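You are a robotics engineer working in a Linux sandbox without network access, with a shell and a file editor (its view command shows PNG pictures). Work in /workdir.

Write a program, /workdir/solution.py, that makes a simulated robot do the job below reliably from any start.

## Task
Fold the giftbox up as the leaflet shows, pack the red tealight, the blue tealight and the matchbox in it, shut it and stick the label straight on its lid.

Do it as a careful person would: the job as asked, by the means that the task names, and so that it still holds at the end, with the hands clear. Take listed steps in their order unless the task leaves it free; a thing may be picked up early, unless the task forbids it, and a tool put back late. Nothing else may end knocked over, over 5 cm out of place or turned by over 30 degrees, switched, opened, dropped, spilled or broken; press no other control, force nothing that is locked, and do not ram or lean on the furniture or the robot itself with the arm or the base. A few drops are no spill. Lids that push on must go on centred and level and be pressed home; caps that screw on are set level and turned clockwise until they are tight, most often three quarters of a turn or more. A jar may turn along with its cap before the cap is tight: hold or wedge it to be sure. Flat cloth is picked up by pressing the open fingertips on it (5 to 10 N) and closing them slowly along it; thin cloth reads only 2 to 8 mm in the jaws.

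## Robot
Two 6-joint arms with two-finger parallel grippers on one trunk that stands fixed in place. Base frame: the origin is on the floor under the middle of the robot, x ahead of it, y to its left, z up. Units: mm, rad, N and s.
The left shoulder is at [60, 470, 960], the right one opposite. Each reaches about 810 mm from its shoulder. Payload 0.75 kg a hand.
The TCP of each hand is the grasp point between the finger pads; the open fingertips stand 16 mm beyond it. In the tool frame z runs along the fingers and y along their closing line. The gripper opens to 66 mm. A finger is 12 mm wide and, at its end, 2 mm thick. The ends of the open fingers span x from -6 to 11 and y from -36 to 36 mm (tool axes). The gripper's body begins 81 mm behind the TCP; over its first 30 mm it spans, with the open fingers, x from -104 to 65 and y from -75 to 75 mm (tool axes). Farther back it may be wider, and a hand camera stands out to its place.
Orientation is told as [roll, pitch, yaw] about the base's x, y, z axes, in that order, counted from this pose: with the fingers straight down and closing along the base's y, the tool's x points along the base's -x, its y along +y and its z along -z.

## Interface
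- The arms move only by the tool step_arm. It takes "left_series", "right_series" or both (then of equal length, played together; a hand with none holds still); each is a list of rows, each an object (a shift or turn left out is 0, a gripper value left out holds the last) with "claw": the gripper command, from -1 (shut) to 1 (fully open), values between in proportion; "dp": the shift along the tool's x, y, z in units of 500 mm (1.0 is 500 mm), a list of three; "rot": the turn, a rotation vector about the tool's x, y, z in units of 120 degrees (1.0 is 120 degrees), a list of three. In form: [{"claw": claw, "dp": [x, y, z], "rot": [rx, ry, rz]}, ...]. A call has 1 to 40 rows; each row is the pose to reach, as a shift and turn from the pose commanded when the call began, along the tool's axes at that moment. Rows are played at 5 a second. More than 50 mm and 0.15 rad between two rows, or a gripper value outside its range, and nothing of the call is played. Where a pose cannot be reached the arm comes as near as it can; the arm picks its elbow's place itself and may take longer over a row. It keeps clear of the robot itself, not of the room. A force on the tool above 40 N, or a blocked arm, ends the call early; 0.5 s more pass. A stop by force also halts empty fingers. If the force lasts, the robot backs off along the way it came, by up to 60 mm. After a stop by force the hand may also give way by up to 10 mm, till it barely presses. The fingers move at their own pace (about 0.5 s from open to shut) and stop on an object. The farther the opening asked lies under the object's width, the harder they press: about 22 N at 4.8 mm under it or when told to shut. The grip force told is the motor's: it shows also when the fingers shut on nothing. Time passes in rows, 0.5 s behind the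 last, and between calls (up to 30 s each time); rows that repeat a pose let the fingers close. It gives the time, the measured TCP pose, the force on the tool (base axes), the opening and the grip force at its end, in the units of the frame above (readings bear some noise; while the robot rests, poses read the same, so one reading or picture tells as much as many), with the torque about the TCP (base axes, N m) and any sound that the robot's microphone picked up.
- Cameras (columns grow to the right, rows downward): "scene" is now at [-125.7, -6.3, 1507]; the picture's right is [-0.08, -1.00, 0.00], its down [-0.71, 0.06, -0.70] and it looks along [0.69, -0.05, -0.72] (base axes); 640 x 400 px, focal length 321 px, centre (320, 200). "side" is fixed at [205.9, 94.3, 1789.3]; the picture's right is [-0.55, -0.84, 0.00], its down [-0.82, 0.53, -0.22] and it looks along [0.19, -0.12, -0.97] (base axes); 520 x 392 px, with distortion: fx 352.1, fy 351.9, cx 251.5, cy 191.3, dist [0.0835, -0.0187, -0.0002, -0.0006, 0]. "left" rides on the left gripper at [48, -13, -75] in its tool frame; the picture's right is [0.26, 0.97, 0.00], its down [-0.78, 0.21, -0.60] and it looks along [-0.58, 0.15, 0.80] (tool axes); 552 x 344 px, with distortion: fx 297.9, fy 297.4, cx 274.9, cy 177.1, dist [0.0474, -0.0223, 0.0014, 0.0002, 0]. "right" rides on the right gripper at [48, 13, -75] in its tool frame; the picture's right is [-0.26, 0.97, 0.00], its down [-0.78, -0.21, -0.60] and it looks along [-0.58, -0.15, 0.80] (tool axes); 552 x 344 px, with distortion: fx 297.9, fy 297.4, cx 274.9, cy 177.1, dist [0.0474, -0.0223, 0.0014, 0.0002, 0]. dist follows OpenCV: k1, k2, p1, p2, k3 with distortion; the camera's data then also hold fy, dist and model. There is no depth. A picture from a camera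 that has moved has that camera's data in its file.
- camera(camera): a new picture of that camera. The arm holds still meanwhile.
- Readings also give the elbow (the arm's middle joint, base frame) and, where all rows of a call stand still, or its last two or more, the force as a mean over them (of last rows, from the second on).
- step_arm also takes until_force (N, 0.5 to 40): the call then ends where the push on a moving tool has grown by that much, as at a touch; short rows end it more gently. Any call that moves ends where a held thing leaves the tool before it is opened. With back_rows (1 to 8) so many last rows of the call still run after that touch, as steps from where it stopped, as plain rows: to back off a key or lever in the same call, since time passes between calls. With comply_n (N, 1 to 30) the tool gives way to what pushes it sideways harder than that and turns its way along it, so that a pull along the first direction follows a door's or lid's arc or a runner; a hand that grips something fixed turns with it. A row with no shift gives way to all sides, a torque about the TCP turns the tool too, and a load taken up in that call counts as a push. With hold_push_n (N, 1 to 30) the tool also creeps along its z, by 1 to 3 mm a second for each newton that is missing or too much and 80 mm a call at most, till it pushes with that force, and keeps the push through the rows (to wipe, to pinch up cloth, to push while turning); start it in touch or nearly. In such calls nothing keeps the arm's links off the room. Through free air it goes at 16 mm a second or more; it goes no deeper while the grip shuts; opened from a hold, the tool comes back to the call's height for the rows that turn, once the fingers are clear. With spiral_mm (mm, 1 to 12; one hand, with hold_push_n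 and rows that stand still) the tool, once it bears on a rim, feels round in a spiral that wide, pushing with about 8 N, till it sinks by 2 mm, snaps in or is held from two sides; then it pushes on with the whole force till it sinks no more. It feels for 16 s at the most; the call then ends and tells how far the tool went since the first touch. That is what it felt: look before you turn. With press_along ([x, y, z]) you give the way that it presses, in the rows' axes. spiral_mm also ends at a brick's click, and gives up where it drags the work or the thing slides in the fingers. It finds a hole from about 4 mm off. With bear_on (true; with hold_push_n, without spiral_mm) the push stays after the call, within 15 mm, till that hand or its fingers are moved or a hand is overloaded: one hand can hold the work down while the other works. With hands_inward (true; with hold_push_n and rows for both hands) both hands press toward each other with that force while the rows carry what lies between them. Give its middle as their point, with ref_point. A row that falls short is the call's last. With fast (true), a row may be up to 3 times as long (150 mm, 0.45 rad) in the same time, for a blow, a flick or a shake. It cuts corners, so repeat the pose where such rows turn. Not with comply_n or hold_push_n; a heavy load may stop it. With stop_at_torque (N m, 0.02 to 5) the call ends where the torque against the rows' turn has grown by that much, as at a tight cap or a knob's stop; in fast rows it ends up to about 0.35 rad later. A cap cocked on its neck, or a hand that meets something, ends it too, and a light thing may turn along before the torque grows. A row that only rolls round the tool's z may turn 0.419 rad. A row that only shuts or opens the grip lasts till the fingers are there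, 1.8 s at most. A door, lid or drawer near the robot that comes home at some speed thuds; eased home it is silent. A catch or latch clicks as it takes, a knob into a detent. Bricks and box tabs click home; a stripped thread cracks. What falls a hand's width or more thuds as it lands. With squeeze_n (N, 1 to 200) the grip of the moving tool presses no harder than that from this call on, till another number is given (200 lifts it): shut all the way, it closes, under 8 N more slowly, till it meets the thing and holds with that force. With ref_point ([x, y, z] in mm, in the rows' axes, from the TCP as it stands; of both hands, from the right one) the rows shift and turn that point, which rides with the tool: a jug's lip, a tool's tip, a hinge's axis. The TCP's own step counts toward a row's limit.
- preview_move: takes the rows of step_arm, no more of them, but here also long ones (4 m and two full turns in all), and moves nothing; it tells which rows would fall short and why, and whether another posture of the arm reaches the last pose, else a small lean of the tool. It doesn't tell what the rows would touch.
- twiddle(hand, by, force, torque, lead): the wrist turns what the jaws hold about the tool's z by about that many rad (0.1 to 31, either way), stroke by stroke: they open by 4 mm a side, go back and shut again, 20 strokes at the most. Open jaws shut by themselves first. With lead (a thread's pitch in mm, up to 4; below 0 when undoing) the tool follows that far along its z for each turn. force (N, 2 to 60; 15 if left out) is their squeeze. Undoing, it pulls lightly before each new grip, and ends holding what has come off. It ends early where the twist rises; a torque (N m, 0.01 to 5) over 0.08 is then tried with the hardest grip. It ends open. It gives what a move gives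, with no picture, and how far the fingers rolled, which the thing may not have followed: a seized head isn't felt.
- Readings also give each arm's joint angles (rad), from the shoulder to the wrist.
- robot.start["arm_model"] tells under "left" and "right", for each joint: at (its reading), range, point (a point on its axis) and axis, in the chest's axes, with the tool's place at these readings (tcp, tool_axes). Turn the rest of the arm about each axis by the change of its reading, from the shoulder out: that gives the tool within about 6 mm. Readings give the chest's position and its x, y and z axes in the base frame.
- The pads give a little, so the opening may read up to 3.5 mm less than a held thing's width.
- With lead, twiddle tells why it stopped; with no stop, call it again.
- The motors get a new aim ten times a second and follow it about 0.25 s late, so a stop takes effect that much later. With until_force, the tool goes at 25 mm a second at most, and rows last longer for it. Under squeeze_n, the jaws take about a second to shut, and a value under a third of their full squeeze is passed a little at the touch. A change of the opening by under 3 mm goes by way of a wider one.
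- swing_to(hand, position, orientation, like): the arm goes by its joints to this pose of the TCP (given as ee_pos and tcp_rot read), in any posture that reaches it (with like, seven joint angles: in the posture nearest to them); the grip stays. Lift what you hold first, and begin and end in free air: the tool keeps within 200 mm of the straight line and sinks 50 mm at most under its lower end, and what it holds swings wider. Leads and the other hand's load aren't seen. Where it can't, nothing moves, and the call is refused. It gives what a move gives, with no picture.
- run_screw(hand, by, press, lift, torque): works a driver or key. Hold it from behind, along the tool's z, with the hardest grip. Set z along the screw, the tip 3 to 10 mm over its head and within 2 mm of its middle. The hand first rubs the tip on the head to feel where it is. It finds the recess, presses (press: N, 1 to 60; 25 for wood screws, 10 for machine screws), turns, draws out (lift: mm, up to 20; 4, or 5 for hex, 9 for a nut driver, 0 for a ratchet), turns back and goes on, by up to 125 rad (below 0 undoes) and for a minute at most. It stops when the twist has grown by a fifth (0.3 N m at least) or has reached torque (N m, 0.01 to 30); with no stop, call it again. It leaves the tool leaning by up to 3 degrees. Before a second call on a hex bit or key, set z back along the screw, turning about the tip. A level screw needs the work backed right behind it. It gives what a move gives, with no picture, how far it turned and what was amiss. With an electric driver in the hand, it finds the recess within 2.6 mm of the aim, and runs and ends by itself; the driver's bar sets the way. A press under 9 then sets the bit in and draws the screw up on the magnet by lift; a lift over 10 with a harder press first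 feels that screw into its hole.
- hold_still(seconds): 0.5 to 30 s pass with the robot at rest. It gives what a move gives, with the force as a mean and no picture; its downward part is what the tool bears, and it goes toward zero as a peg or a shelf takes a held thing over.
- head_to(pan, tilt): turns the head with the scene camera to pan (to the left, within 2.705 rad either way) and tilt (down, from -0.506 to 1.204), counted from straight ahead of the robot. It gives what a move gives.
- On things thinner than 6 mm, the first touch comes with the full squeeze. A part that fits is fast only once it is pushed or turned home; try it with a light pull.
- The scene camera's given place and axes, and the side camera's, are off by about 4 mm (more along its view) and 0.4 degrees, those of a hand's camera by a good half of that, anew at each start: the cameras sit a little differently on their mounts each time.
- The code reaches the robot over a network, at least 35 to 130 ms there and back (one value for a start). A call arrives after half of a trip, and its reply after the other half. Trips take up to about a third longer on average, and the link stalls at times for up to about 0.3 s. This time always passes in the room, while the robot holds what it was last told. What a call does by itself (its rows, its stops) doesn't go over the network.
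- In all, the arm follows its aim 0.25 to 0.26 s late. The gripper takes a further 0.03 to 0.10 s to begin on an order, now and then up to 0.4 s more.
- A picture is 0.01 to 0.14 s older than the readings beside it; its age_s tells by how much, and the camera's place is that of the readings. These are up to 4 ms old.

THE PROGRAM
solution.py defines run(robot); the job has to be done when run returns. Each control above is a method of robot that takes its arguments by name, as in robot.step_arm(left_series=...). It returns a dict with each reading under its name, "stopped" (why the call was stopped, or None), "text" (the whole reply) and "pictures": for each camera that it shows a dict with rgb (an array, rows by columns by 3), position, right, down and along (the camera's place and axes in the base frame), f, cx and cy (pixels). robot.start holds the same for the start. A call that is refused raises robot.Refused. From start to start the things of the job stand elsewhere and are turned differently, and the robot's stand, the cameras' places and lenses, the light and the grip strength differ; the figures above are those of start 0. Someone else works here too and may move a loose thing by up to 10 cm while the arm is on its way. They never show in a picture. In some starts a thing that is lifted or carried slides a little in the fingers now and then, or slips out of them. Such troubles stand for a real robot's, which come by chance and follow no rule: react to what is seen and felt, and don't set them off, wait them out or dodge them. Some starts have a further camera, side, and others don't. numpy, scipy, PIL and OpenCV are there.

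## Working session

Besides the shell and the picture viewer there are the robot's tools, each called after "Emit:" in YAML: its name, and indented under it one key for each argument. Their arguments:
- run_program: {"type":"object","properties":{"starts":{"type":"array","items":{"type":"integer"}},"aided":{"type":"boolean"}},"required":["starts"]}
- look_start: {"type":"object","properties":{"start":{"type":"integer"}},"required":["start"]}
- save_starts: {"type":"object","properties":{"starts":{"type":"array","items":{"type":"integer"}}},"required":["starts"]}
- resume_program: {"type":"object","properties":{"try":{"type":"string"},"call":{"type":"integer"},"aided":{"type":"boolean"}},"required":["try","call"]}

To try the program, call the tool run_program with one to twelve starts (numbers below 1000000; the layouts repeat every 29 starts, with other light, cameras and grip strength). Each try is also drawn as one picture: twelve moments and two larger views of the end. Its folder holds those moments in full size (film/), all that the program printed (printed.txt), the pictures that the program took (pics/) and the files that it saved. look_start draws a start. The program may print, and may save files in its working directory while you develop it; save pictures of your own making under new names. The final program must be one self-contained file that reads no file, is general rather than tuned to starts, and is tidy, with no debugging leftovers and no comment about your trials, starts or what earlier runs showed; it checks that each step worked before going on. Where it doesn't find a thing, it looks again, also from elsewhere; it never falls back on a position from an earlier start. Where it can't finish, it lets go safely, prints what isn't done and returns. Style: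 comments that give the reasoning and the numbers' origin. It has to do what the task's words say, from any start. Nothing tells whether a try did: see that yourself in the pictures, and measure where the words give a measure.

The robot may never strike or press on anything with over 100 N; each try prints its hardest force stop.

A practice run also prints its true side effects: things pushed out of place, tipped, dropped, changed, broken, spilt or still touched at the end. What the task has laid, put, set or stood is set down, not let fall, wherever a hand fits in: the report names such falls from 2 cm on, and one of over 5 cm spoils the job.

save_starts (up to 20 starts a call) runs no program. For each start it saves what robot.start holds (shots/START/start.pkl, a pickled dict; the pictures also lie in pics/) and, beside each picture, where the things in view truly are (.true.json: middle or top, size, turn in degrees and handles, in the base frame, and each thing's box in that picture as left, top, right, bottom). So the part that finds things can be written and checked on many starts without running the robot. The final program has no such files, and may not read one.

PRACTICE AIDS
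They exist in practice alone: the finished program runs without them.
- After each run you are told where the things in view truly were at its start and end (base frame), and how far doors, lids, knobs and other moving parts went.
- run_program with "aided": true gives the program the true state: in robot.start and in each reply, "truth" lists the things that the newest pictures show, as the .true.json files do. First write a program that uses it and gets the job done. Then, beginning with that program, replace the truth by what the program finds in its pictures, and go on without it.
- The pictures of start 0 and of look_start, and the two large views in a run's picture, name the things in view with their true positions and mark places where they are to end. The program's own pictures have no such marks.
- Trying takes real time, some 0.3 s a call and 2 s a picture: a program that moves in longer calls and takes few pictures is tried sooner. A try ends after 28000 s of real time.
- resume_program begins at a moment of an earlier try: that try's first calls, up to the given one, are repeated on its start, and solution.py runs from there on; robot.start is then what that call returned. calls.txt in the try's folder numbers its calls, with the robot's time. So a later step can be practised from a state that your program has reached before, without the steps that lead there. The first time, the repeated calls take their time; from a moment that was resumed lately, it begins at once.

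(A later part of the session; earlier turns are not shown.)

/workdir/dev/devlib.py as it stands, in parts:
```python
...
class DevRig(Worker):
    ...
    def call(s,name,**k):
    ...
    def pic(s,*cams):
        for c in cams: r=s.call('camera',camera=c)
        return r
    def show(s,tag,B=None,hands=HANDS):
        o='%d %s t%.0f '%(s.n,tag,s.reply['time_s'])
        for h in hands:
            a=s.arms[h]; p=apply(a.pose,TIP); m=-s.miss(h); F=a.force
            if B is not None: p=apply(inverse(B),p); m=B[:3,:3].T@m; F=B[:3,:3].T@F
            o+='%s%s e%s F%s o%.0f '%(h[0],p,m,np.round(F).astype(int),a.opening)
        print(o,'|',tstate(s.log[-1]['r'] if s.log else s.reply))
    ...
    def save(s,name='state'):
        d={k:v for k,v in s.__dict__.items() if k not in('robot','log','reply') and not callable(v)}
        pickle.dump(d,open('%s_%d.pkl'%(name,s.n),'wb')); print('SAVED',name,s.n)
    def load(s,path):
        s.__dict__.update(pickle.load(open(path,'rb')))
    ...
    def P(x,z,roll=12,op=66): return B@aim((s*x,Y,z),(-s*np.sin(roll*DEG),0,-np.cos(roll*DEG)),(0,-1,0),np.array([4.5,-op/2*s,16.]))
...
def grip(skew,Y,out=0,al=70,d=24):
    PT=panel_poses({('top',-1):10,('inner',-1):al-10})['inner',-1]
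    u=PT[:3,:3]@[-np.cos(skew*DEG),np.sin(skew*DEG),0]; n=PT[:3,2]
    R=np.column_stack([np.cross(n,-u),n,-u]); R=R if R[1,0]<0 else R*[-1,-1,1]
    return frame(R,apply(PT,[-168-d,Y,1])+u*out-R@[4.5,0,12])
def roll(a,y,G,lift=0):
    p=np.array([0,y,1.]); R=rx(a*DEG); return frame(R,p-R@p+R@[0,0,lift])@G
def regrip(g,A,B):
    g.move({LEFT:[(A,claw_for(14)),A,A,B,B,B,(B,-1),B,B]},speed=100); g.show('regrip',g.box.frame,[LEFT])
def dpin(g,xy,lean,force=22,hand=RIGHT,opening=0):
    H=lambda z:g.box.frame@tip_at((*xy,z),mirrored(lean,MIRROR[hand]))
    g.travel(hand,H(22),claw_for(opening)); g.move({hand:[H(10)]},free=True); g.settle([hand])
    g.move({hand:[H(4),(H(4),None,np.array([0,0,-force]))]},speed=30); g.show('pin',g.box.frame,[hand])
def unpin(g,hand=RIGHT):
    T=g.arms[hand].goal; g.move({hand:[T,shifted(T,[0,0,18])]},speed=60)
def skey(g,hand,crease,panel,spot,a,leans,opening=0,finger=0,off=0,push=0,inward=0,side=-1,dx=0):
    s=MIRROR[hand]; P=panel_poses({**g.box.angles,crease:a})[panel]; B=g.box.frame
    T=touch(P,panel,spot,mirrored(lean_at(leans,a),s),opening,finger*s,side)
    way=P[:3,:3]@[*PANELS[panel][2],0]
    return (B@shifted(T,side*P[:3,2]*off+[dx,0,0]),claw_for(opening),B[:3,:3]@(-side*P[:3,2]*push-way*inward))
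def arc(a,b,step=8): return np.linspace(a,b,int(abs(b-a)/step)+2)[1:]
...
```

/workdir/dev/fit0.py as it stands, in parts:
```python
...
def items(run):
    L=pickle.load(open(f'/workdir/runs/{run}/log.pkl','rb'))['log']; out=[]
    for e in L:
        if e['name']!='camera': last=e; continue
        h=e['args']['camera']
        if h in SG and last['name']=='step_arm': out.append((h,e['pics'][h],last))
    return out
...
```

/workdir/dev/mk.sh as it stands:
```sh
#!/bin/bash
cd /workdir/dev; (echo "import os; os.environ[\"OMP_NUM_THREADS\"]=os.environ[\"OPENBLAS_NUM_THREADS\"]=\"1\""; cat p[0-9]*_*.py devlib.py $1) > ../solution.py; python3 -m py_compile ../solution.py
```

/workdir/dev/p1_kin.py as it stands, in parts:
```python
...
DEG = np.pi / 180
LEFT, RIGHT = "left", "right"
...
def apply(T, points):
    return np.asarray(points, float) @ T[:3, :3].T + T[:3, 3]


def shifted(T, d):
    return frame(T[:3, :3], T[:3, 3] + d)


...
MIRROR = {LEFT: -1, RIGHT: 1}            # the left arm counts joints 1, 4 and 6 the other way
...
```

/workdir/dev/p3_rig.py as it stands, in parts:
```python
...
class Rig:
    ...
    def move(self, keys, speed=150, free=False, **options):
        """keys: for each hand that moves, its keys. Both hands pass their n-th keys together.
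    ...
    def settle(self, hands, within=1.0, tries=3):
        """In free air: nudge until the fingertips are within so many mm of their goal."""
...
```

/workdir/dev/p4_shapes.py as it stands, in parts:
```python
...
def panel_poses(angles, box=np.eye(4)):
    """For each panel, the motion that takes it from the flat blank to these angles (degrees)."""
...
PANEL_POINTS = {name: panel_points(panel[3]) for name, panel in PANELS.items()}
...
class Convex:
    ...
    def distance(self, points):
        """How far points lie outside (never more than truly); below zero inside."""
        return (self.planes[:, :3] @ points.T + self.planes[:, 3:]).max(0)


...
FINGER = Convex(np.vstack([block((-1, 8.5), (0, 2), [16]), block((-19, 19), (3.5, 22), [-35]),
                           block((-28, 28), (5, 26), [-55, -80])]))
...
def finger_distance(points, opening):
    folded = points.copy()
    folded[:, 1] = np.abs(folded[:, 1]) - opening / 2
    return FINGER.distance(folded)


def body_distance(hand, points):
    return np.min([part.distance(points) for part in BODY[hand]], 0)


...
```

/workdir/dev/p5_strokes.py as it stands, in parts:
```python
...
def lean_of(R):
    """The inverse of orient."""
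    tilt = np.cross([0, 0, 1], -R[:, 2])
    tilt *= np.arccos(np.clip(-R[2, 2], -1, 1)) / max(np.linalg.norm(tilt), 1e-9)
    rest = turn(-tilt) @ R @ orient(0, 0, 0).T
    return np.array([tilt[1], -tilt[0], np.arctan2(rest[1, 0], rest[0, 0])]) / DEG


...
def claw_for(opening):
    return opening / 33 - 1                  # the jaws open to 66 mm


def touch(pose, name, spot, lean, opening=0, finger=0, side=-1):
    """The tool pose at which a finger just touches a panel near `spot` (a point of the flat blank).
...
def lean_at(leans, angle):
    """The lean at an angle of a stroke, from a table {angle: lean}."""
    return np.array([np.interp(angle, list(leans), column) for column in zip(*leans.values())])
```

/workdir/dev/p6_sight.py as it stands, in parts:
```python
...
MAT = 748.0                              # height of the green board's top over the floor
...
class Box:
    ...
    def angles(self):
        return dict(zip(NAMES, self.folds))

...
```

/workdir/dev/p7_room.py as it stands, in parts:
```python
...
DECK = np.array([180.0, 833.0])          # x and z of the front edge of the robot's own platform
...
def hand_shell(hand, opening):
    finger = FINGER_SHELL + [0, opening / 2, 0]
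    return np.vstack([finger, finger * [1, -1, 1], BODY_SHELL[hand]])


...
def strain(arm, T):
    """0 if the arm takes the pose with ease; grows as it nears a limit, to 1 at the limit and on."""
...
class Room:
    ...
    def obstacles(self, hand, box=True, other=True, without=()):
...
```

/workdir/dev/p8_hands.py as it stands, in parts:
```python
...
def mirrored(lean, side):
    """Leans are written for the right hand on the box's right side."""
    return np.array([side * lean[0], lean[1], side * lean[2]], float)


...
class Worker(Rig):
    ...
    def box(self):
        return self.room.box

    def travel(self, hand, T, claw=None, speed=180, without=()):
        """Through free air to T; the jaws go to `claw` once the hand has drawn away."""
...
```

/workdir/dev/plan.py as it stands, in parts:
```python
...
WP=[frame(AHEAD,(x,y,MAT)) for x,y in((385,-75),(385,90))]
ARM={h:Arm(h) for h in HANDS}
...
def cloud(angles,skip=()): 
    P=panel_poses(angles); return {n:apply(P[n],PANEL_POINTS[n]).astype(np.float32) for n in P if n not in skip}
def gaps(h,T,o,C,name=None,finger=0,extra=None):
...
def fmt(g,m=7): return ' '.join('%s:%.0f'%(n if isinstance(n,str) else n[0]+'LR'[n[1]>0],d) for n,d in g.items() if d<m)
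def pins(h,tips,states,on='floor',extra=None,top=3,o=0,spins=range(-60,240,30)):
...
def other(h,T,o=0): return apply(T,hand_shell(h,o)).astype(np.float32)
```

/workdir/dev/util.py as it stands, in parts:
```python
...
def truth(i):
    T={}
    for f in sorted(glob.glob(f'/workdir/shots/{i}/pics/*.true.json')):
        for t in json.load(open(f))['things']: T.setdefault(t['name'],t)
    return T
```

```bash
cd /workdir/dev; cat >> devlib.py <<'EOF'
def dgaps(g,hand,T,o,angles,name=None,finger=0):
    out={}; P=panel_poses(angles,g.box.frame); C={n:apply(P[n],PANEL_POINTS[n]) for n in P}
    C['other']=g.room.obstacles(hand,box=False,without=list(g.room.solids)); C.update(g.room.solids)
    for n,p in C.items():
        p=((p-T[:3,3])@T[:3,:3]).astype(np.float32); p=p[(np.abs(p-[-20,0,-100])<[115,100,140]).all(1)]
        if not len(p): continue
        d=body_distance(hand,p).min()
        if n!=name: d=min(d,finger_distance(p,o).min())
        elif finger: d=min(d,FINGER.distance(p*[1,-finger,1]-[0,o/2,0]).min())
        out[n]=d-1
    pts=apply(T,hand_shell(hand,o)); out['deck']=np.max(pts[:,::2]-DECK,axis=1).min()-10; out['mat']=pts[:,2].min()-MAT
    out['strain']=10-10*strain(g.arms[hand],T)
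    return out
def dstroke(g,hand,crease,panel,spot,angles,leans,opening=0,finger=0,push=0,speed=70,side=-1,tag=None,**opt):
    keys=[skey(g,hand,crease,panel,spot,a,leans,opening,finger,push=push,side=side) for a in angles]; worst={}
    for a,k in zip(angles,keys):
        for n,d in dgaps(g,hand,k[0],opening,{**g.box.angles,crease:a},panel,finger*MIRROR[hand]).items():
            if d<worst.get(n,(4,))[0]: worst[n]=(round(float(d)),round(a))
    r=g.move({hand:keys},speed=speed,**opt); g.box[crease]=angles[-1]
    g.show(tag or '%s %d'%(crease,angles[-1]),g.box.frame,[hand])
    if worst: print('      close',worst)
    return r
def tsync(g,*names):
    t=g.truth['giftbox']; g.box.place[:]=np.r_[np.array(t['centre'][:2])+g.offset[:2],(t['yaw']+g.offset[2])*DEG]
EOF
cat > e22.py <<'EOF'
def run(robot):
    g=DevRig(robot); g.load('/workdir/runs/027_start13/state_84.pkl'); B=g.box.frame; g.offset=np.r_[g.box.place[:2]-[386.4,-19],g.box.place[2]/DEG+90]
    F=lambda x,y,z:B[:3,:3]@np.array([x,y,z],float)
    g.box['top',-1]=1; g.box['inner',-1]=40; tsync(g);B=g.box.frame
    leans={22:(13,-25,93),50:(17,-17,93),75:(20,-12,92),100:(20,-10,92),142:(20,-10,92)}
    S=('front','front',(-35,-84))
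    unpin(g); dpin(g,(38,20),(30,0,0),26); T=skey(g,LEFT,*S,22,leans,66,1)[0]
    g.travel(LEFT,shifted(T,F(0,-10,25)),1); g.move({LEFT:[shifted(T,F(0,-8,0))]},free=True); g.settle([LEFT])
    g.move({LEFT:[T]},speed=30)
    a=22
    for b in(45,70,100,125,146): dstroke(g,LEFT,*S,arc(a,b),leans,66,1,2.3); a=b
    dstroke(g,LEFT,*S,arc(a,72),leans,66,1,0,90)
    g.move({LEFT:[shifted(g.arms[LEFT].goal,F(0,0,40))]},speed=80); g.show('up',B,[LEFT]); g.box['front']=85; g.pic('scene','left')
    g.save()
EOF
./mk.sh e22.py
```

```text
(no output)
```

Emit:
resume_program:
  try: "027_start13"
  call: 84
  aided: true

```text
start 13: the program ran to its end; ended at 162 s after 22 calls; force stops 0; side effects: giftbox is still touched; picture: runs/031_start13/film.png
truly, at the start (base frame, mm): giftbox middle [386.0, -19.0, 749.0], turned -90.0 degrees; red tealight middle [321.0, 325.0, 759.0], turned -3.0 degrees; giftbox inside top [390.0, -19.0, 750.0], turned -90.0 degrees; blue tealight middle [585.0, 296.0, 759.0], turned 100.0 degrees; matchbox middle [468.0, 309.0, 756.0], turned -104.0 degrees; label middle [441.0, -324.0, 823.0], turned -90.0 degrees; giftbox front wall middle [317.0, -19.0, 749.0], turned to 0.0 degrees (shut 90.0, open 0.0); giftbox right front ear middle [319.0, -152.0, 749.0], turned to -0.0 degrees (shut 90.0, open 0.0); giftbox right outer wall middle [387.0, -159.0, 749.0], turned to 0.0 degrees (shut 90.0, open 0.0); giftbox left inner wall middle [386.0, 171.0, 749.0], turned to -0.0 degrees (shut 90.0, open 0.0); giftbox right wall top middle [387.0, -185.0, 749.0], turned to -0.0 degrees (shut 90.0, open 0.0); giftbox left wall top middle [386.0, 146.0, 749.0], turned to -0.0 degrees (shut 90.0, open 0.0); giftbox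 right inner wall middle [387.0, -210.0, 749.0], turned to -0.0 degrees (shut 90.0, open 0.0); giftbox left outer wall middle [386.0, 120.0, 749.0], turned to 0.0 degrees (shut 90.0, open 0.0); giftbox back wall middle [456.0, -19.0, 749.0], turned to -0.0 degrees (shut 90.0, open 0.0); giftbox right back ear middle [454.0, -152.0, 749.0], turned to 0.0 degrees (shut 90.0, open 0.0)
truly, at the end (base frame, mm): giftbox middle [389.0, -19.0, 749.0], turned -90.0 degrees; red tealight middle [321.0, 325.0, 759.0], turned -3.0 degrees; giftbox inside top [393.0, -19.0, 750.0], turned -90.0 degrees; blue tealight middle [585.0, 296.0, 759.0], turned 100.0 degrees; matchbox middle [468.0, 309.0, 756.0], turned -104.0 degrees; label middle [441.0, -324.0, 823.0], turned -90.0 degrees; green project board middle [452.0, -19.0, 744.0], turned -90.0 degrees; giftbox back wall middle [458.0, -18.0, 749.0], turned to 0.1 degrees (shut 90.0, open 0.0); giftbox front wall middle [335.0, -19.0, 771.0], turned to 70.8 degrees (shut 90.0, open 0.0); giftbox right outer wall middle [390.0, -158.0, 749.0], turned to 0.1 degrees (shut 90.0, open 0.0); giftbox right back ear middle [457.0, -151.0, 749.0], turned to 0.2 degrees (shut 90.0, open 0.0); giftbox right front ear middle [336.0, -152.0, 769.0], turned to -0.9 degrees (shut 90.0, open 0.0); giftbox right wall top middle [390.0, -184.0, 749.0], turned to -0.0 degrees (shut 90.0, open 0.0); giftbox lid middle [527.0, -18.0, 749.0], turned to -0.1 degrees (shut 90.0, open 0.0); giftbox left front ear middle [334.0, 114.0, 769.0], turned to -0.9 degrees (shut 90.0, open 0.0); giftbox right lid wing middle [529.0, -142.0, 749.0], turned to -0.0 degrees (shut 90.0, open 0.0)
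truly, parts that move: giftbox front wall turns from 90 (shut) to 0 (open) degrees: 0 at the start, 0 to 139.3 on the way, 70.8 at the end; giftbox right front ear turns from 90 (shut) to 0 (open) degrees: -0 at the start, -2.1 to 0.2 on the way, -0.9 at the end; giftbox right outer wall turns from 90 (shut) to 0 (open) degrees: 0 at the start, 0 to 0.6 on the way, 0.1 at the end; giftbox left inner wall turns from 90 (shut) to 0 (open) degrees: -0 at the start, -0 to 38.2 on the way, 38.2 at the end; giftbox right wall top turns from 90 (shut) to 0 (open) degrees: -0 at the start, -0 to -0 on the way, -0 at the end; giftbox left wall top turns from 90 (shut) to 0 (open) degrees: -0 at the start, -0 to 1.2 on the way, 1.2 at the end; giftbox right inner wall turns from 90 (shut) to 0 (open) degrees: -0 at the start, -0 to -0 on the way, -0 at the end; giftbox left outer wall turns from 90 (shut) to 0 (open) degrees: 0 at the start, 0 to 0.6 on the way, 0.2 at the end
91 pin t142 r[38.5 20.   3.1] e[ 0.5  0.  -0.9] F[ 4 -5 16] o0  | Lin 38, Lout 0.6, Lwall top 1.2, Rout 0.5, box [388 -19 749] -90 t0, f 22
98 front 45 t153 l[-34.3 -44.9  34.2] e[ 0.5  0.  -0.5] F[ 1 -2 -6] o66  | Lout 0.6, Rout 0.5, box [388 -19 749] -90 t0, f 44
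99 front 70 t154 l[-34.9 -31.9  42.5] e[ 0.1 -3.5 -1.3] F[-2 -5 -1] o66  | Lout 0.6, Rout 0.5, box [388 -19 749] -90 t0, f 65
100 front 100 t156 l[-34.9 -12.1  45.5] e[ 0.  -3.7  0.4] F[-6 -7  2] o66  | Lout 0.6, Rout 0.5, box [388 -19 749] -90 t0, f 92
101 front 125 t157 l[-34.9   5.9  40.5] e[-0.  -1.1  0.5] F[-5 -7  2] o66  | Lout 0.6, Rout 0.5, box [389 -19 749] -90 t0, f 122
102 front 146 t158 l[-33.   14.7  33.4] e[ 1.9 -2.7  2.7] F[-7 -8  6] o66  | Lfear -2.1, Rfear -2.1, box [389 -19 749] -90 t0, f 139
103 front 72 t161 l[-35.9 -26.6  44. ] e[-0.8  0.3 -0.1] F[ 4  3 -1] o66  | Lfear -0.9, Rfear -0.9, box [389 -19 749] -90 t0, f 72
104 up t162 l[-34.8 -26.5  85. ] e[0.2 0.4 1. ] F[ 1  0 -3] o66  | Lfear -0.9, Rfear -0.9, box [389 -19 749] -90 t0, f 71
SAVED state 106
```

```bash
cd /workdir/dev; cat > e23.py <<'EOF'
def run(robot):
    g=DevRig(robot); g.load('/workdir/runs/031_start13/state_106.pkl'); B=g.box.frame
    F=lambda x,y,z:B[:3,:3]@np.array([x,y,z],float)
    leans={22:(13,-25,93),50:(17,-17,93),75:(20,-12,92),100:(20,-10,92),142:(20,-10,92)}
    S=('front','front',(-35,-84))
    T=skey(g,LEFT,*S,60,leans,66,1)[0]
    g.move({LEFT:[shifted(T,F(0,-4,40)),T]},speed=80)
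    def cyc(top,push,hold,back=60,speed=90):
        dstroke(g,LEFT,*S,arc(60,top),leans,66,1,push,speed)
        if hold: g.call('hold_still',seconds=hold); g.show('held',B,[LEFT])
        dstroke(g,LEFT,*S,arc(top,back),leans,66,1,0,speed)
    cyc(146,2.3,0); cyc(146,2.3,0); cyc(146,2.3,15); cyc(154,8,0); cyc(154,8,15); cyc(120,2,0,speed=20); cyc(100,2,0,speed=20)
    g.call('hold_still',seconds=15); g.show('held',B,[LEFT])
    g.save()
EOF
./mk.sh e23.py
```

```text
(no output)
```

Emit:
resume_program:
  try: "031_start13"
  call: 106
  aided: true

```text
start 13: the program ran to its end; ended at 253 s after 18 calls; force stops 0; side effects: giftbox is still touched; picture: runs/032_start13/film.png
truly, at the start (base frame, mm): giftbox middle [386.0, -19.0, 749.0], turned -90.0 degrees; red tealight middle [321.0, 325.0, 759.0], turned -3.0 degrees; giftbox inside top [390.0, -19.0, 750.0], turned -90.0 degrees; blue tealight middle [585.0, 296.0, 759.0], turned 100.0 degrees; matchbox middle [468.0, 309.0, 756.0], turned -104.0 degrees; label middle [441.0, -324.0, 823.0], turned -90.0 degrees; giftbox front wall middle [317.0, -19.0, 749.0], turned to 0.0 degrees (shut 90.0, open 0.0); giftbox right front ear middle [319.0, -152.0, 749.0], turned to -0.0 degrees (shut 90.0, open 0.0); giftbox right outer wall middle [387.0, -159.0, 749.0], turned to 0.0 degrees (shut 90.0, open 0.0); giftbox left inner wall middle [386.0, 171.0, 749.0], turned to -0.0 degrees (shut 90.0, open 0.0); giftbox right wall top middle [387.0, -185.0, 749.0], turned to -0.0 degrees (shut 90.0, open 0.0); giftbox left wall top middle [386.0, 146.0, 749.0], turned to -0.0 degrees (shut 90.0, open 0.0); giftbox right inner wall middle [387.0, -210.0, 749.0], turned to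 -0.0 degrees (shut 90.0, open 0.0); giftbox left outer wall middle [386.0, 120.0, 749.0], turned to 0.0 degrees (shut 90.0, open 0.0); giftbox back wall middle [456.0, -19.0, 749.0], turned to -0.0 degrees (shut 90.0, open 0.0); giftbox right back ear middle [454.0, -152.0, 749.0], turned to 0.0 degrees (shut 90.0, open 0.0)
truly, at the end (base frame, mm): giftbox middle [391.0, -18.0, 749.0], turned -90.0 degrees; red tealight middle [322.0, 325.0, 759.0], turned -3.0 degrees; giftbox inside top [395.0, -18.0, 750.0], turned -90.0 degrees; blue tealight middle [586.0, 296.0, 759.0], turned 100.0 degrees; matchbox middle [469.0, 309.0, 756.0], turned -104.0 degrees; label middle [442.0, -324.0, 823.0], turned -90.0 degrees; giftbox front wall middle [347.0, -19.0, 772.0], turned to 94.0 degrees (shut 90.0, open 0.0); green project board middle [452.0, -19.0, 744.0], turned -90.0 degrees; giftbox back wall middle [461.0, -18.0, 749.0], turned to 0.1 degrees (shut 90.0, open 0.0); giftbox right outer wall middle [393.0, -158.0, 749.0], turned to 0.1 degrees (shut 90.0, open 0.0); giftbox right back ear middle [460.0, -150.0, 749.0], turned to 0.2 degrees (shut 90.0, open 0.0); giftbox left front ear middle [336.0, 111.0, 771.0], turned to -32.0 degrees (shut 90.0, open 0.0); giftbox right front ear middle [338.0, -149.0, 771.0], turned to -32.0 degrees (shut 90.0, open 0.0); giftbox right wall top middle [393.0, -183.0, 749.0], turned to -0.0 degrees (shut 90.0, open 0.0); giftbox lid middle [529.0, -17.0, 749.0], turned to -0.1 degrees (shut 90.0, open 0.0); giftbox left outer wall middle [390.0, 121.0, 749.0], turned to 0.1 degrees (shut 90.0, open 0.0)
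truly, parts that move: giftbox front wall turns from 90 (shut) to 0 (open) degrees: 0 at the start, 0 to 157.1 on the way, 94 at the end; giftbox right front ear turns from 90 (shut) to 0 (open) degrees: -0 at the start, -59 to 0.2 on the way, -32 at the end; giftbox right outer wall turns from 90 (shut) to 0 (open) degrees: 0 at the start, 0 to 0.6 on the way, 0.1 at the end; giftbox left inner wall turns from 90 (shut) to 0 (open) degrees: -0 at the start, -0 to 38.2 on the way, 38.2 at the end; giftbox right wall top turns from 90 (shut) to 0 (open) degrees: -0 at the start, -0 to -0 on the way, -0 at the end; giftbox left wall top turns from 90 (shut) to 0 (open) degrees: -0 at the start, -0 to 1.2 on the way, 1.2 at the end; giftbox right inner wall turns from 90 (shut) to 0 (open) degrees: -0 at the start, -0 to -0 on the way, -0 at the end; giftbox left outer wall turns from 90 (shut) to 0 (open) degrees: 0 at the start, 0 to 0.6 on the way, 0.1 at the end
108 front 146 t166 l[-34.4  15.4  33.8] e[ 0.5 -2.   3. ] F[-6 -7  6] o66  | Lfear -2.4, Rfear -2.4, box [389 -18 749] -90 t0, f 139
109 front 60 t169 l[-35.7 -34.4  41.3] e[-0.8  1.2  0.3] F[ 5  4 -2] o66  | Lfear -1.1, Rfear -1.1, box [389 -18 749] -90 t0, f 74
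110 front 146 t172 l[-36.1  15.7  33. ] e[-1.2 -1.7  2.3] F[-7 -7  6] o66  | Lfear -3.2, Rfear -3.3, box [389 -18 749] -90 t0, f 140
111 front 60 t175 l[-34.7 -34.1  41.5] e[0.2 1.5 0.4] F[ 4  4 -3] o66  | Lfear -0.8, Rfear -0.8, box [389 -18 749] -90 t0, f 77
112 front 146 t178 l[-36.5  16.5  33.7] e[-1.6 -0.9  2.9] F[-4 -6  4] o66  | Lfear -3.1, Rfear -3.1, box [389 -18 749] -90 t0, f 140
113 held t193 l[-35.7  18.2  32.9] e[-0.8  0.8  2.2] F[-4 -4  4] o66  | Lfear -8.5, Rfear -8.5, box [390 -18 749] -90 t0, f 142
114 front 60 t196 l[-35.  -34.7  42. ] e[-0.1  1.   0.9] F[ 6  4 -3] o66  | Lfear -0.5, Rfear -0.5, box [390 -18 749] -90 t0, f 84
115 front 154 t199 l[-40.3  23.7  30.4] e[-5.4  3.3  4.1] F[-11  -8  13] o66  | Lfear -19, Rfear -19, box [390 -18 749] -90 t0, f 148
116 front 60 t202 l[-35.1 -35.3  42.1] e[-0.2  0.3  1. ] F[ 4  3 -3] o66  | Lfear -9, Rfear -9, box [390 -18 749] -90 t0, f 86
117 front 154 t205 l[-41.3  24.7  29.3] e[-6.4  4.3  3. ] F[-10  -9  12] o66  | Lfear -26, Rfear -26, box [390 -18 749] -90 t0, f 150
118 held t221 l[-41.   27.1  25.2] e[-6.1  6.7 -1.1] F[-5 -5  6] o66  | Lfear -59, Rfear -59, box [391 -18 749] -90 t0, f 157
119 front 60 t224 l[-33.7 -34.3  43.1] e[1.2 1.3 2.1] F[ 5  3 -3] o66  | Lfear -32, Rfear -32, box [391 -18 749] -90 t0, f 94
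120 front 120 t228 l[-35.9   6.8  43.3] e[-1.   2.7  1.8] F[-4 -5  1] o66  | Lfear -32, Rfear -32, box [391 -18 749] -90 t0, f 118
121 front 60 t231 l[-35.5 -32.3  43.1] e[-0.6  3.4  2. ] F[ 5  3 -2] o66  | Lfear -32, Rfear -32, box [391 -18 749] -90 t0, f 94
122 front 100 t234 l[-37.   -5.   47.1] e[-2.1  3.4  2.1] F[-4 -5  2] o66  | Lfear -32, Rfear -32, box [391 -18 749] -90 t0, f 100
123 front 60 t237 l[-35.5 -33.5  43. ] e[-0.6  2.2  2. ] F[ 5  4 -2] o66  | Lfear -32, Rfear -32, box [391 -18 749] -90 t0, f 94
124 held t253 l[-35.7 -34.2  44.3] e[-0.8  1.5  3.3] F[ 4  2 -2] o66  | Lfear -32, Rfear -32, box [391 -18 749] -90 t0, f 94
SAVED state 124
```

```bash
cd /workdir/dev
cat > t.py <<'EOF'
from plan import *
leans={16:(55,-6,89),30:(62,-10,86),60:(57,10,64),90:(32,18,66),120:(17,10,63),143:(12,7,64)}
st=lambda a:{'front':84,'back':a,('inner',-1):40}
def L(a):
    P=panel_poses(st(a))['tuck']; return touch(P,'tuck',(-92,195),mirrored(lean_at(leans,a),-1))
for a in(16,22,30,45,60,90,105,120,140): print(a,[round(strain(ARM[LEFT],W@L(a)),1) for W in WP],fmt(gaps(LEFT,L(a),0,cloud(st(a)),'tuck'),12))
ex=np.vstack([other(LEFT,L(a)) for a in(22,60,90,105)]+[other(LEFT,grip(-35,-15,al=85),66)])
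pins(RIGHT,[(30,-15),(60,-15),(90,-15)],[st(a) for a in(22,60,85,103)],extra=ex,top=3)
ex=np.vstack([other(LEFT,L(a)) for a in(60,90,120,140)])
pins(RIGHT,[(108,-22),(140,-20),(160,-15),(180,-10),(195,0)],[st(a) for a in(50,80,100,120,130,140)],extra=ex,top=3)
for sk,al in((-35,40),(-35,85),(-25,40),(-25,85)):
  for r in(0,25,50)[:1 if al<50 else 3]:
    T=roll(-r,46,grip(sk,-15,al=al)); print(sk,al,r,np.round(lean_of(T[:3,:3])),[round(strain(ARM[LEFT],W@T),1) for W in WP],fmt(gaps(LEFT,T,30,{}),20))
EOF
OMP_NUM_THREADS=1 python3 t.py
```

```text
16 [np.float64(1.4), 0] lid:4 wingL:8 mat:6
22 [np.float64(1.0), 0] lid:6 wingL:9
30 [np.float64(0.5), 0] lid:8 wingL:9
45 [np.float64(0.2), 0] 
60 [0, 0] 
90 [0, 0] lid:10
105 [0, 0] lid:11
120 [0, 0] lid:11
140 [0, 0] lid:11
(30, -15) [('41.8', (10, -40, 90), 'front:-6'), ('43.5', (10, -40, 60), 'front:-7'), ('44.1', (0, -40, 90), 'front:-6 other:13')]
(60, -15) [('41.2', (0, -40, 90), 'front:-6'), ('42.3', (10, -40, 90), 'front:-6'), ('44.0', (10, -40, 60), 'front:-7')]
(90, -15) [('40.8', (-10, -40, 90), 'front:-6'), ('45.3', (40, -10, 0), 'front:8 outerR:13 front earR:4 wingR:-3'), ('47.7', (-10, -30, 90), 'front:-7 lid:10 wingR:10')]
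(108, -22) [('76.8', (50, 0, 0), 'outerR:5 front earR:8 wingR:-8 mat:2'), ('78.3', (50, 0, 90), 'tuck:12 outerR:3 innerR:8 front earR:6 wingR:-8 mat:8'), ('81.6', (50, 10, 90), 'tuck:10 outerR:2 innerR:7 back earR:11 wingR:-9 mat:7')]
(140, -20) [('18.2', (40, 0, 90), 'outerR:3 topR:12 wingR:7'), ('18.9', (40, 10, 90), 'tuck:12 outerR:3 topR:11 wingR:7'), ('20.0', (40, 0, 0), 'outerR:3 topR:13 wingR:9 mat:7')]
(160, -15) [('36.5', (30, -10, 0), 'outerR:3 topR:3 innerR:6 env:9'), ('37.7', (30, 0, 0), 'outerR:3 topR:3 innerR:6 wingR:5 env:12'), ('41.0', (30, 0, 30), 'outerR:2 topR:2 innerR:4 wingR:12 env:9')]
(180, -10) [('16.6', (20, -10, 0), 'topR:11 innerR:4 wingR:10 env:10'), ('16.8', (30, 10, 60), 'topR:9 innerR:3 env:11'), ('17.5', (20, -10, 180), 'topR:11 innerR:4 wingR:10 env:9')]
(195, 0) [('13.7', (20, 0, 60), 'innerR:3 env:10'), ('14.8', (20, -10, 60), 'innerR:3 env:10'), ('15.1', (20, 10, 60), 'innerR:3 wingR:10 env:9')]
-35 40 0 [-43. -39.  17.] [np.float64(6.2), np.float64(3.0)] mat:-22
-35 85 0 [ -4. -35.   2.] [0, 0] 
-35 85 25 [ -4. -10.   3.] [0, 0] 
-35 85 50 [-4. 15.  3.] [0, 0] 
-25 40 0 [-46. -28.  12.] [np.float64(4.0), np.float64(0.6)] mat:-15
-25 85 0 [ -5. -25.   1.] [0, np.float64(0.7)] 
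-25 85 25 [-5. -0.  2.] [0, 0] 
-25 85 50 [-5. 25.  3.] [0, 0] 
```

```bash
cd /workdir/dev; cat > t.py <<'EOF'
from plan import *
def rolled(angles,a,y):
    Bm=roll(a,y,np.eye(4)); an=dict(angles); an['back' if y>0 else 'front']=abs(a); P=panel_poses(an,Bm)
    return {n:apply(P[n],PANEL_POINTS[n]).astype(np.float32) for n in P}
for sk in(-35,-45):
  for r in(0,30,62):
    T=roll(-r,46,grip(sk,-15,al=85)); print(sk,r,np.round(lean_of(T[:3,:3])),[round(float(strain(ARM[LEFT],W@T)),1) for W in WP],fmt(gaps(LEFT,T,30,{}),20), round(min(np.max(apply(W@T,hand_shell(LEFT,14))[:,::2]-DECK,1).min() for W in WP)))
ex=np.vstack([other(LEFT,roll(-r,46,grip(-40,-15,al=85))) for r in(0,30,62)])
print('back pin'); pins(RIGHT,[(60,78),(80,78),(100,78)],[rolled({'front':24},-a,46) for a in(0,25,45,63)],on='back',extra=ex,top=3)
ex=np.vstack([other(LEFT,roll(r,-46,grip(15,15,al=85))) for r in(0,30,52)])
print('front pin'); pins(RIGHT,[(20,-75),(50,-75),(80,-75)],[rolled({},a,-46) for a in(0,25,40,53)],on='front',extra=ex,top=4)
leans={22:(13,-25,93),50:(17,-17,93),75:(20,-12,92),100:(20,-10,92),142:(20,-10,92)}
def L(a,o=32):
    P=panel_poses({'front':a})['front']; return touch(P,'front',(-35,-84),mirrored(lean_at(leans,a),-1),o,-1)
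for a in(22,50,100,146): print(a,[round(float(strain(ARM[LEFT],W@L(a))),1) for W in WP],fmt(gaps(LEFT,L(a),32,cloud({'front':a,'back':40}),'front',-1),15))
ex=np.vstack([other(LEFT,L(a),32) for a in(22,50,75,100,125,148)]+[other(LEFT,grip(-40,-15,al=85),66)])
print('floor pin'); pins(RIGHT,[(35,18),(50,18)],[{'front':a,'back':b} for a,b in((22,30),(60,35),(100,40),(146,40))],extra=ex,top=4)
print('floor pin 2'); pins(RIGHT,[(40,18),(40,0),(70,0)],[{'front':a,'back':b} for a,b in((22,30),(85,55),(85,72))],extra=ex,top=4)
EOF
OMP_NUM_THREADS=1 python3 t.py
```

```text
-35 0 [ -4. -35.   2.] [0.0, 0.0]  70
-35 30 [-4. -5.  3.] [0.0, 0.0]  139
-35 62 [-4. 27.  4.] [0.5, 0.0]  227
-45 0 [ -4. -45.   2.] [0.0, 0.6]  51
-45 30 [ -4. -15.   3.] [0.0, 0.0]  122
-45 62 [-4. 17.  4.] [0.0, 0.0]  209
back pin
(60, 78) [('18.8', (30, 0, 0), 'floor:5 front:10 lid:10 outerR:9 front earR:10'), ('32.8', (30, 0, -30), 'lid:11 outerR:1 topR:5 innerR:7'), ('35.2', (40, 0, 0), 'floor:3 front:10 lid:10 outerR:2 innerR:12 front earR:10')]
(80, 78) [('7.5', (40, 10, 0), 'lid:8 wingR:13'), ('9.1', (40, 10, 30), 'lid:8 outerR:10 topR:12'), ('15.0', (40, 10, 60), 'lid:11 outerR:11 topR:9 innerR:9 front earR:8')]
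(100, 78) [('8.9', (30, 10, 0), 'lid:9 back earR:9 wingR:11'), ('10.1', (30, 10, 30), 'lid:9 back earR:8 wingR:11'), ('11.3', (30, 10, 60), 'lid:11 front earR:9 back earR:7')]
front pin
(20, -75) [('0.1', (10, 0, 150), ''), ('0.1', (10, 0, 180), ''), ('0.2', (10, -10, -60), ''), ('0.2', (10, -10, -30), '')]
(50, -75) [('0.1', (0, -10, -60), ''), ('0.1', (0, -10, -30), ''), ('0.1', (0, -10, 0), ''), ('0.1', (0, -10, 30), '')]
(80, -75) [('0.0', (0, 0, 150), ''), ('0.0', (0, 0, 180), ''), ('0.0', (0, 0, 210), ''), ('0.0', (0, 0, 90), '')]
22 [0.0, 0.3] front:11 env:6
50 [0.0, 0.7] 
100 [0.0, 0.0] 
146 [0.0, 0.0] 
floor pin
(35, 18) [('2.8', (20, 0, -60), 'front:10'), ('3.2', (20, 0, 0), 'front:12 lid:12 wingR:12'), ('3.5', (20, 0, 30), 'front:10'), ('3.6', (30, 0, 30), 'front:9 front earR:12 wingR:13')]
(50, 18) [('1.0', (20, 0, 0), 'front:12 wingR:12'), ('1.8', (20, 0, -60), 'front:10'), ('1.8', (20, 0, 30), 'front:10'), ('2.9', (30, 0, -60), 'front:9')]
floor pin 2
(40, 18) [('15.9', (20, -10, 180), 'lid:4 wingR:9 other:8'), ('29.2', (30, -10, 180), 'lid:2 wingR:2'), ('30.4', (40, -10, 210), 'lid:4 topR:12 innerR:12 front earR:7 back earR:7 wingR:6'), ('40.5', (10, -20, -60), 'lid:13 other:-6')]
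(40, 0) [('3.0', (20, -10, -60), 'lid:10 wingR:12'), ('8.9', (20, -10, 180), 'front:11 other:5'), ('15.7', (40, -10, 210), 'front:5 topR:12 innerR:12 front earR:10 back earR:11'), ('17.1', (30, -10, 180), 'front:8 front earR:3')]
(70, 0) [('1.0', (10, -10, 180), 'other:11'), ('2.2', (10, -10, -60), 'lid:9'), ('2.6', (20, -10, 180), 'front:12 front earR:12'), ('3.0', (30, 0, 150), 'wingR:10')]
```

```bash
cd /workdir/dev; cat > e24.py <<'EOF'
def run(robot):
    g=DevRig(robot); g.load('/workdir/runs/027_start13/state_57.pkl'); B=g.box.frame; g.offset=np.r_[g.box.place[:2]-[386.4,-19],g.box.place[2]/DEG+90]
    F=lambda x,y,z:B[:3,:3]@np.array([x,y,z],float)
    G=grip(15,15,al=85); regrip(g,B@grip(0,0,d=26,al=85),B@G)
    g.box['top',-1]=10; g.box['inner',-1]=75
    unpin(g); g.box.place[1]+=60; B=g.box.frame
    g.move({LEFT:[B@G]},speed=50); g.show('dragged',B,[LEFT]); g.pic('scene')
    dpin(g,(50,-75),(5,-10,0),24)
    g.move({LEFT:[B@roll(a,-46,G,2) for a in arc(0,52)]},speed=80); g.call('hold_still',seconds=8); g.show('roll',B,[LEFT])
    g.move({LEFT:[B@roll(a,-46,G) for a in arc(52,28)]},speed=80); g.show('down',B,[LEFT])
    unpin(g)
    g.move({LEFT:[B@roll(a,-46,G) for a in arc(28,0)]},speed=80); g.show('flat',B,[LEFT]); g.box['front']=26
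    G1=grip(-42,-15,al=85); regrip(g,B@G,B@G1); G=G1
    dpin(g,(85,78),(37,10,10),26)
    g.move({LEFT:[B@roll(-a,46,G,2) for a in arc(0,62)]},speed=80); g.show('roll',B); g.pic('scene'); g.call('hold_still',seconds=15); g.show('roll',B,[LEFT])
    g.move({LEFT:[B@roll(-a,46,G) for a in arc(62,36)]},speed=80); g.show('down',B,[LEFT])
    T=g.arms[RIGHT].goal; g.move({RIGHT:[T,shifted(T,F(8,0,15)),shifted(T,F(90,0,90))]},speed=90)
    g.move({LEFT:[B@roll(-a,46,G) for a in arc(36,0)]},speed=80); g.show('flat',B,[LEFT]); g.box['back']=34
    dpin(g,(42,18),(20,0,-40),26)
    T=g.arms[LEFT].goal
    g.move({LEFT:[(T,1),T,T,shifted(T,F(-10,0,0)),shifted(T,F(-10,0,50))]},speed=80); g.show('let go',B,[LEFT]); g.box['top',-1]=2; g.box['inner',-1]=45; g.pic('scene')
    g.save(); tsync(g); B=g.box.frame
    leans={22:(13,-22,93),50:(17,-15,93),75:(20,-12,92),100:(20,-10,92),142:(20,-10,92)}
    S=('front','front',(-35,-84)); T=skey(g,LEFT,*S,24,leans,34,1)[0]
    g.travel(LEFT,shifted(T,F(0,-6,25)),claw_for(34)); g.move({LEFT:[shifted(T,F(0,-6,0))]},free=True); g.settle([LEFT])
    g.move({LEFT:[T]},speed=30)
    dstroke(g,LEFT,*S,arc(24,145),leans,34,1,2.3); g.call('hold_still',seconds=25); g.show('held',B,[LEFT])
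    dstroke(g,LEFT,*S,arc(145,72),leans,34,1,0,90)
    g.move({LEFT:[shifted(g.arms[LEFT].goal,F(0,0,40))]},speed=80); g.show('up',B,[LEFT]); g.box['front']=85; g.pic('scene','left')
    g.save(); tsync(g); B=g.box.frame
    leans={16:(55,-6,89),30:(58,-5,86),60:(55,10,64),90:(32,18,66),120:(17,10,63),143:(12,7,64)}
    S=('back','tuck',(-92,195))
    g.travel(LEFT,skey(g,LEFT,*S,30,leans,off=10,dx=-70)[0],-1); g.move({LEFT:[skey(g,LEFT,*S,30,leans,off=10)]},free=True); g.settle([LEFT])
    dstroke(g,LEFT,*S,arc(30,52),leans); dstroke(g,LEFT,*S,arc(52,42),leans)
    unpin(g); dpin(g,(190,0),(20,0,60),28); g.save()
    a=42
    for b in(60,90,120,145): dstroke(g,LEFT,*S,arc(a,b),leans,speed=100); a=b
    g.pic('scene'); g.call('hold_still',seconds=25); g.show('held',B,[LEFT])
    dstroke(g,LEFT,*S,arc(a,72),leans,speed=100); g.pic('scene'); g.save()
EOF
./mk.sh e24.py
```

```text
(no output)
```

Emit:
resume_program:
  try: "027_start13"
  call: 57
  aided: true

```text
start 13: the program ran to its end; ended at 274 s after 66 calls; force stops 0; side effects: giftbox right inner is still touched; picture: runs/033_start13/film.png
truly, at the start (base frame, mm): giftbox middle [386.0, -19.0, 749.0], turned -90.0 degrees; red tealight middle [321.0, 325.0, 759.0], turned -3.0 degrees; giftbox inside top [390.0, -19.0, 750.0], turned -90.0 degrees; blue tealight middle [585.0, 296.0, 759.0], turned 100.0 degrees; matchbox middle [468.0, 309.0, 756.0], turned -104.0 degrees; label middle [441.0, -324.0, 823.0], turned -90.0 degrees; giftbox front wall middle [317.0, -19.0, 749.0], turned to 0.0 degrees (shut 90.0, open 0.0); giftbox right front ear middle [319.0, -152.0, 749.0], turned to -0.0 degrees (shut 90.0, open 0.0); giftbox right outer wall middle [387.0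, -159.0, 749.0], turned to 0.0 degrees (shut 90.0, open 0.0); giftbox left inner wall middle [386.0, 171.0, 749.0], turned to -0.0 degrees (shut 90.0, open 0.0); giftbox right wall top middle [387.0, -185.0, 749.0], turned to -0.0 degrees (shut 90.0, open 0.0); giftbox left wall top middle [386.0, 146.0, 749.0], turned to -0.0 degrees (shut 90.0, open 0.0); giftbox right inner wall middle [387.0, -210.0, 749.0], turned to -0.0 degrees (shut 90.0, open 0.0); giftbox left outer wall middle [386.0, 120.0, 749.0], turned to 0.0 degrees (shut 90.0, open 0.0); giftbox back wall middle [456.0, -19.0, 749.0], turned to -0.0 degrees (shut 90.0, open 0.0); giftbox right back ear middle [454.0, -152.0, 749.0], turned to 0.0 degrees (shut 90.0, open 0.0)
truly, at the end (base frame, mm): giftbox middle [368.0, 35.0, 749.0], turned -92.0 degrees; red tealight middle [322.0, 325.0, 759.0], turned -3.0 degrees; giftbox inside top [372.0, 35.0, 750.0], turned -92.0 degrees; blue tealight middle [586.0, 296.0, 759.0], turned 100.0 degrees; matchbox middle [469.0, 309.0, 756.0], turned -104.0 degrees; label middle [441.0, -324.0, 823.0], turned -90.0 degrees; giftbox right inner wall middle [362.0, -156.0, 749.0], turned to 0.5 degrees (shut 90.0, open 0.0); giftbox right wall top middle [362.0, -131.0, 749.0], turned to -0.0 degrees (shut 90.0, open 0.0); giftbox right outer wall middle [363.0, -105.0, 749.0], turned to -0.6 degrees (shut 90.0, open 0.0); giftbox right front ear middle [299.0, -96.0, 761.0], turned to 0.2 degrees (shut 90.0, open 0.0); giftbox right back ear middle [431.0, -100.0, 753.0], turned to 0.7 degrees (shut 90.0, open 0.0); giftbox left lid wing middle [505.0, 155.0, 777.0], turned to 0.4 degrees (shut 90.0, open 0.0); giftbox right lid wing middle [497.0, -94.0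, 777.0], turned to 0.6 degrees (shut 90.0, open 0.0); giftbox left back ear middle [439.0, 165.0, 752.0], turned to 0.2 degrees (shut 90.0, open 0.0); giftbox tuck flap middle [558.0, 29.0, 806.0], turned to 0.0 degrees (shut 90.0, open 0.0); giftbox lid middle [500.0, 31.0, 776.0], turned to 18.5 degrees (shut 90.0, open 0.0)
truly, parts that move: giftbox front wall turns from 90 (shut) to 0 (open) degrees: 0 at the start, 0 to 58.3 on the way, 32.2 at the end; giftbox right front ear turns from 90 (shut) to 0 (open) degrees: -0 at the start, -0 to 0.2 on the way, 0.2 at the end; giftbox right outer wall turns from 90 (shut) to 0 (open) degrees: 0 at the start, -0.6 to 0.6 on the way, -0.6 at the end; giftbox left inner wall turns from 90 (shut) to 0 (open) degrees: -0 at the start, -0 to 87.5 on the way, 49.2 at the end; giftbox right wall top turns from 90 (shut) to 0 (open) degrees: -0 at the start, -0.3 to 0.1 on the way, -0 at the end; giftbox left wall top turns from 90 (shut) to 0 (open) degrees: -0 at the start, -2.2 to 12.7 on the way, 0.5 at the end; giftbox right inner wall turns from 90 (shut) to 0 (open) degrees: -0 at the start, -0.1 to 0.5 on the way, 0.5 at the end; giftbox left outer wall turns from 90 (shut) to 0 (open) degrees: 0 at the start, -3.4 to 8.6 on the way, 0.4 at the end
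7  5.1] e[ 1.1 -1.3  1.1] F[ 1  0 22] o0  | Lin 86, Lwall top -1.4, Rbear 0.7, Rout 0.4, b 6.4, box [360  36 749] -89 t0, lid 19
91 let go t174 l[-181.7   -7.9   73.2] e[-1.9  3.9 -0.1] F[ 0  1 -3] o66  | Lin 50, Lwall top 0.6, Rbear 0.7, Rout 0.4, b 6.5, box [360  36 754] -89 t6, lid 19
SAVED state 92
99 front 145 t187 l[-30.1 -22.3  21.7] e[  4.9 -23.5  -6.7] F[ -5 -14   5] o35  | Lout 0.4, Rbear 0.7, Rout 0.4, Rwing 0.7, b 16, box [364  37 762] -90 t16, f 58, lid 19
      close {'deck': (-6, 32)}
100 held t212 l[-30.6 -15.2  22.1] e[  4.4 -16.5  -6.3] F[ -3 -10   4] o35  | Lout 0.4, Rbear 0.8, Rout 0.4, Rwing 0.7, b 16, box [370  36 762] -92 t16, f 58, lid 18
101 front 72 t215 l[-36.4 -41.6  37.7] e[-1.4  0.9 -2.6] F[ 4  3 -2] o34  | Lout 0.4, Rbear 0.8, Rout 0.5, Rwing 0.7, b 13, box [369  36 759] -92 t13, f 36, lid 18
102 up t216 l[-36.7 -42.8  77.2] e[-1.6 -0.3 -3.2] F[-1  0 -3] o34  | Rbear 0.8, Rout 0.5, Rwing 0.7, b 8.4, box [369  36 756] -92 t8, f 32, lid 18
SAVED state 104
109 back 52 t226 l[-94.2 152.6 101.9] e[-2.2  0.3 -5.1] F[ 2  7 -4] o0  | Lwing 0.4, Rbear 0.8, Rout 0.5, Rwing 0.7, b 8.4, box [368  35 756] -92 t8, f 32, lid 18
110 back 42 t228 l[-90.8 175.5  79.2] e[ 1.2  1.3 -2.2] F[-2 -6  2] o0  | Lwing 0.4, Rbear 0.8, Rout 0.5, Rwing 0.6, b 8.4, box [368  35 756] -92 t8, f 32, lid 18
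115 pin t237 r[191.6  -2.4   3.7] e[ 1.6 -2.4 -0.3] F[-1  1 25] o0  | Lwing 0.4, Rbear 0.8, Rin 0.5, Rout -0.6, Rwing 0.6, box [367  35 749] -92 t0, lid 19
SAVED state 115
116 back 60 t239 l[-92.8 132.5 119.6] e[-0.8  1.1 -4.2] F[ 2  7 -3] o0  | Lwing 0.4, Rbear 0.8, Rin 0.5, Rout -0.6, Rwing 0.6, box [367  35 749] -92 t0, lid 19
117 back 90 t241 l[-91.   53.1 147.2] e[ 1.   0.5 -2.8] F[ 3  5 -2] o0  | Lout 0.4, Lwing 0.4, Rbear 0.8, Rin 0.5, Rout -0.6, Rwing 0.6, box [367  35 749] -92 t0
118 back 120 t243 l[-91.9 -23.5 130. ] e[ 0.1  1.1 -2.3] F[ 4  4 -2] o0  | Lin 49, Lout 0.4, Lwall top 0.5, Rbear 0.8, Rin 0.5, Rout -0.6, Rwing 0.6, box [367  35 749] -92 t0
119 back 145 t244 l[-91.2 -74.5  85.8] e[ 0.8 -0.3 -3.4] F[1 0 2] o0  | Lin 49, Lout 0.4, Lwall top 0.5, Rbear 0.8, Rin 0.5, Rout -0.6, box [367  35 749] -92 t0, f 32
121 held t270 l[-93.3 -77.1  81.8] e[-1.3 -3.  -7.4] F[0 0 1] o0  | Lin 49, Lout 0.4, Lwall top 0.5, Rbear 0.7, Rin 0.5, Rout -0.6, box [368  35 749] -92 t0, f 32
122 back 72 t274 l[-91.1 102.5 137.5] e[ 0.9  0.6 -2.1] F[-2 -5  0] o0  | Lwing 0.4, Rbear 0.7, Rin 0.5, Rout -0.6, Rwing 0.6, box [368  35 749] -92 t0, lid 18
SAVED state 123
```

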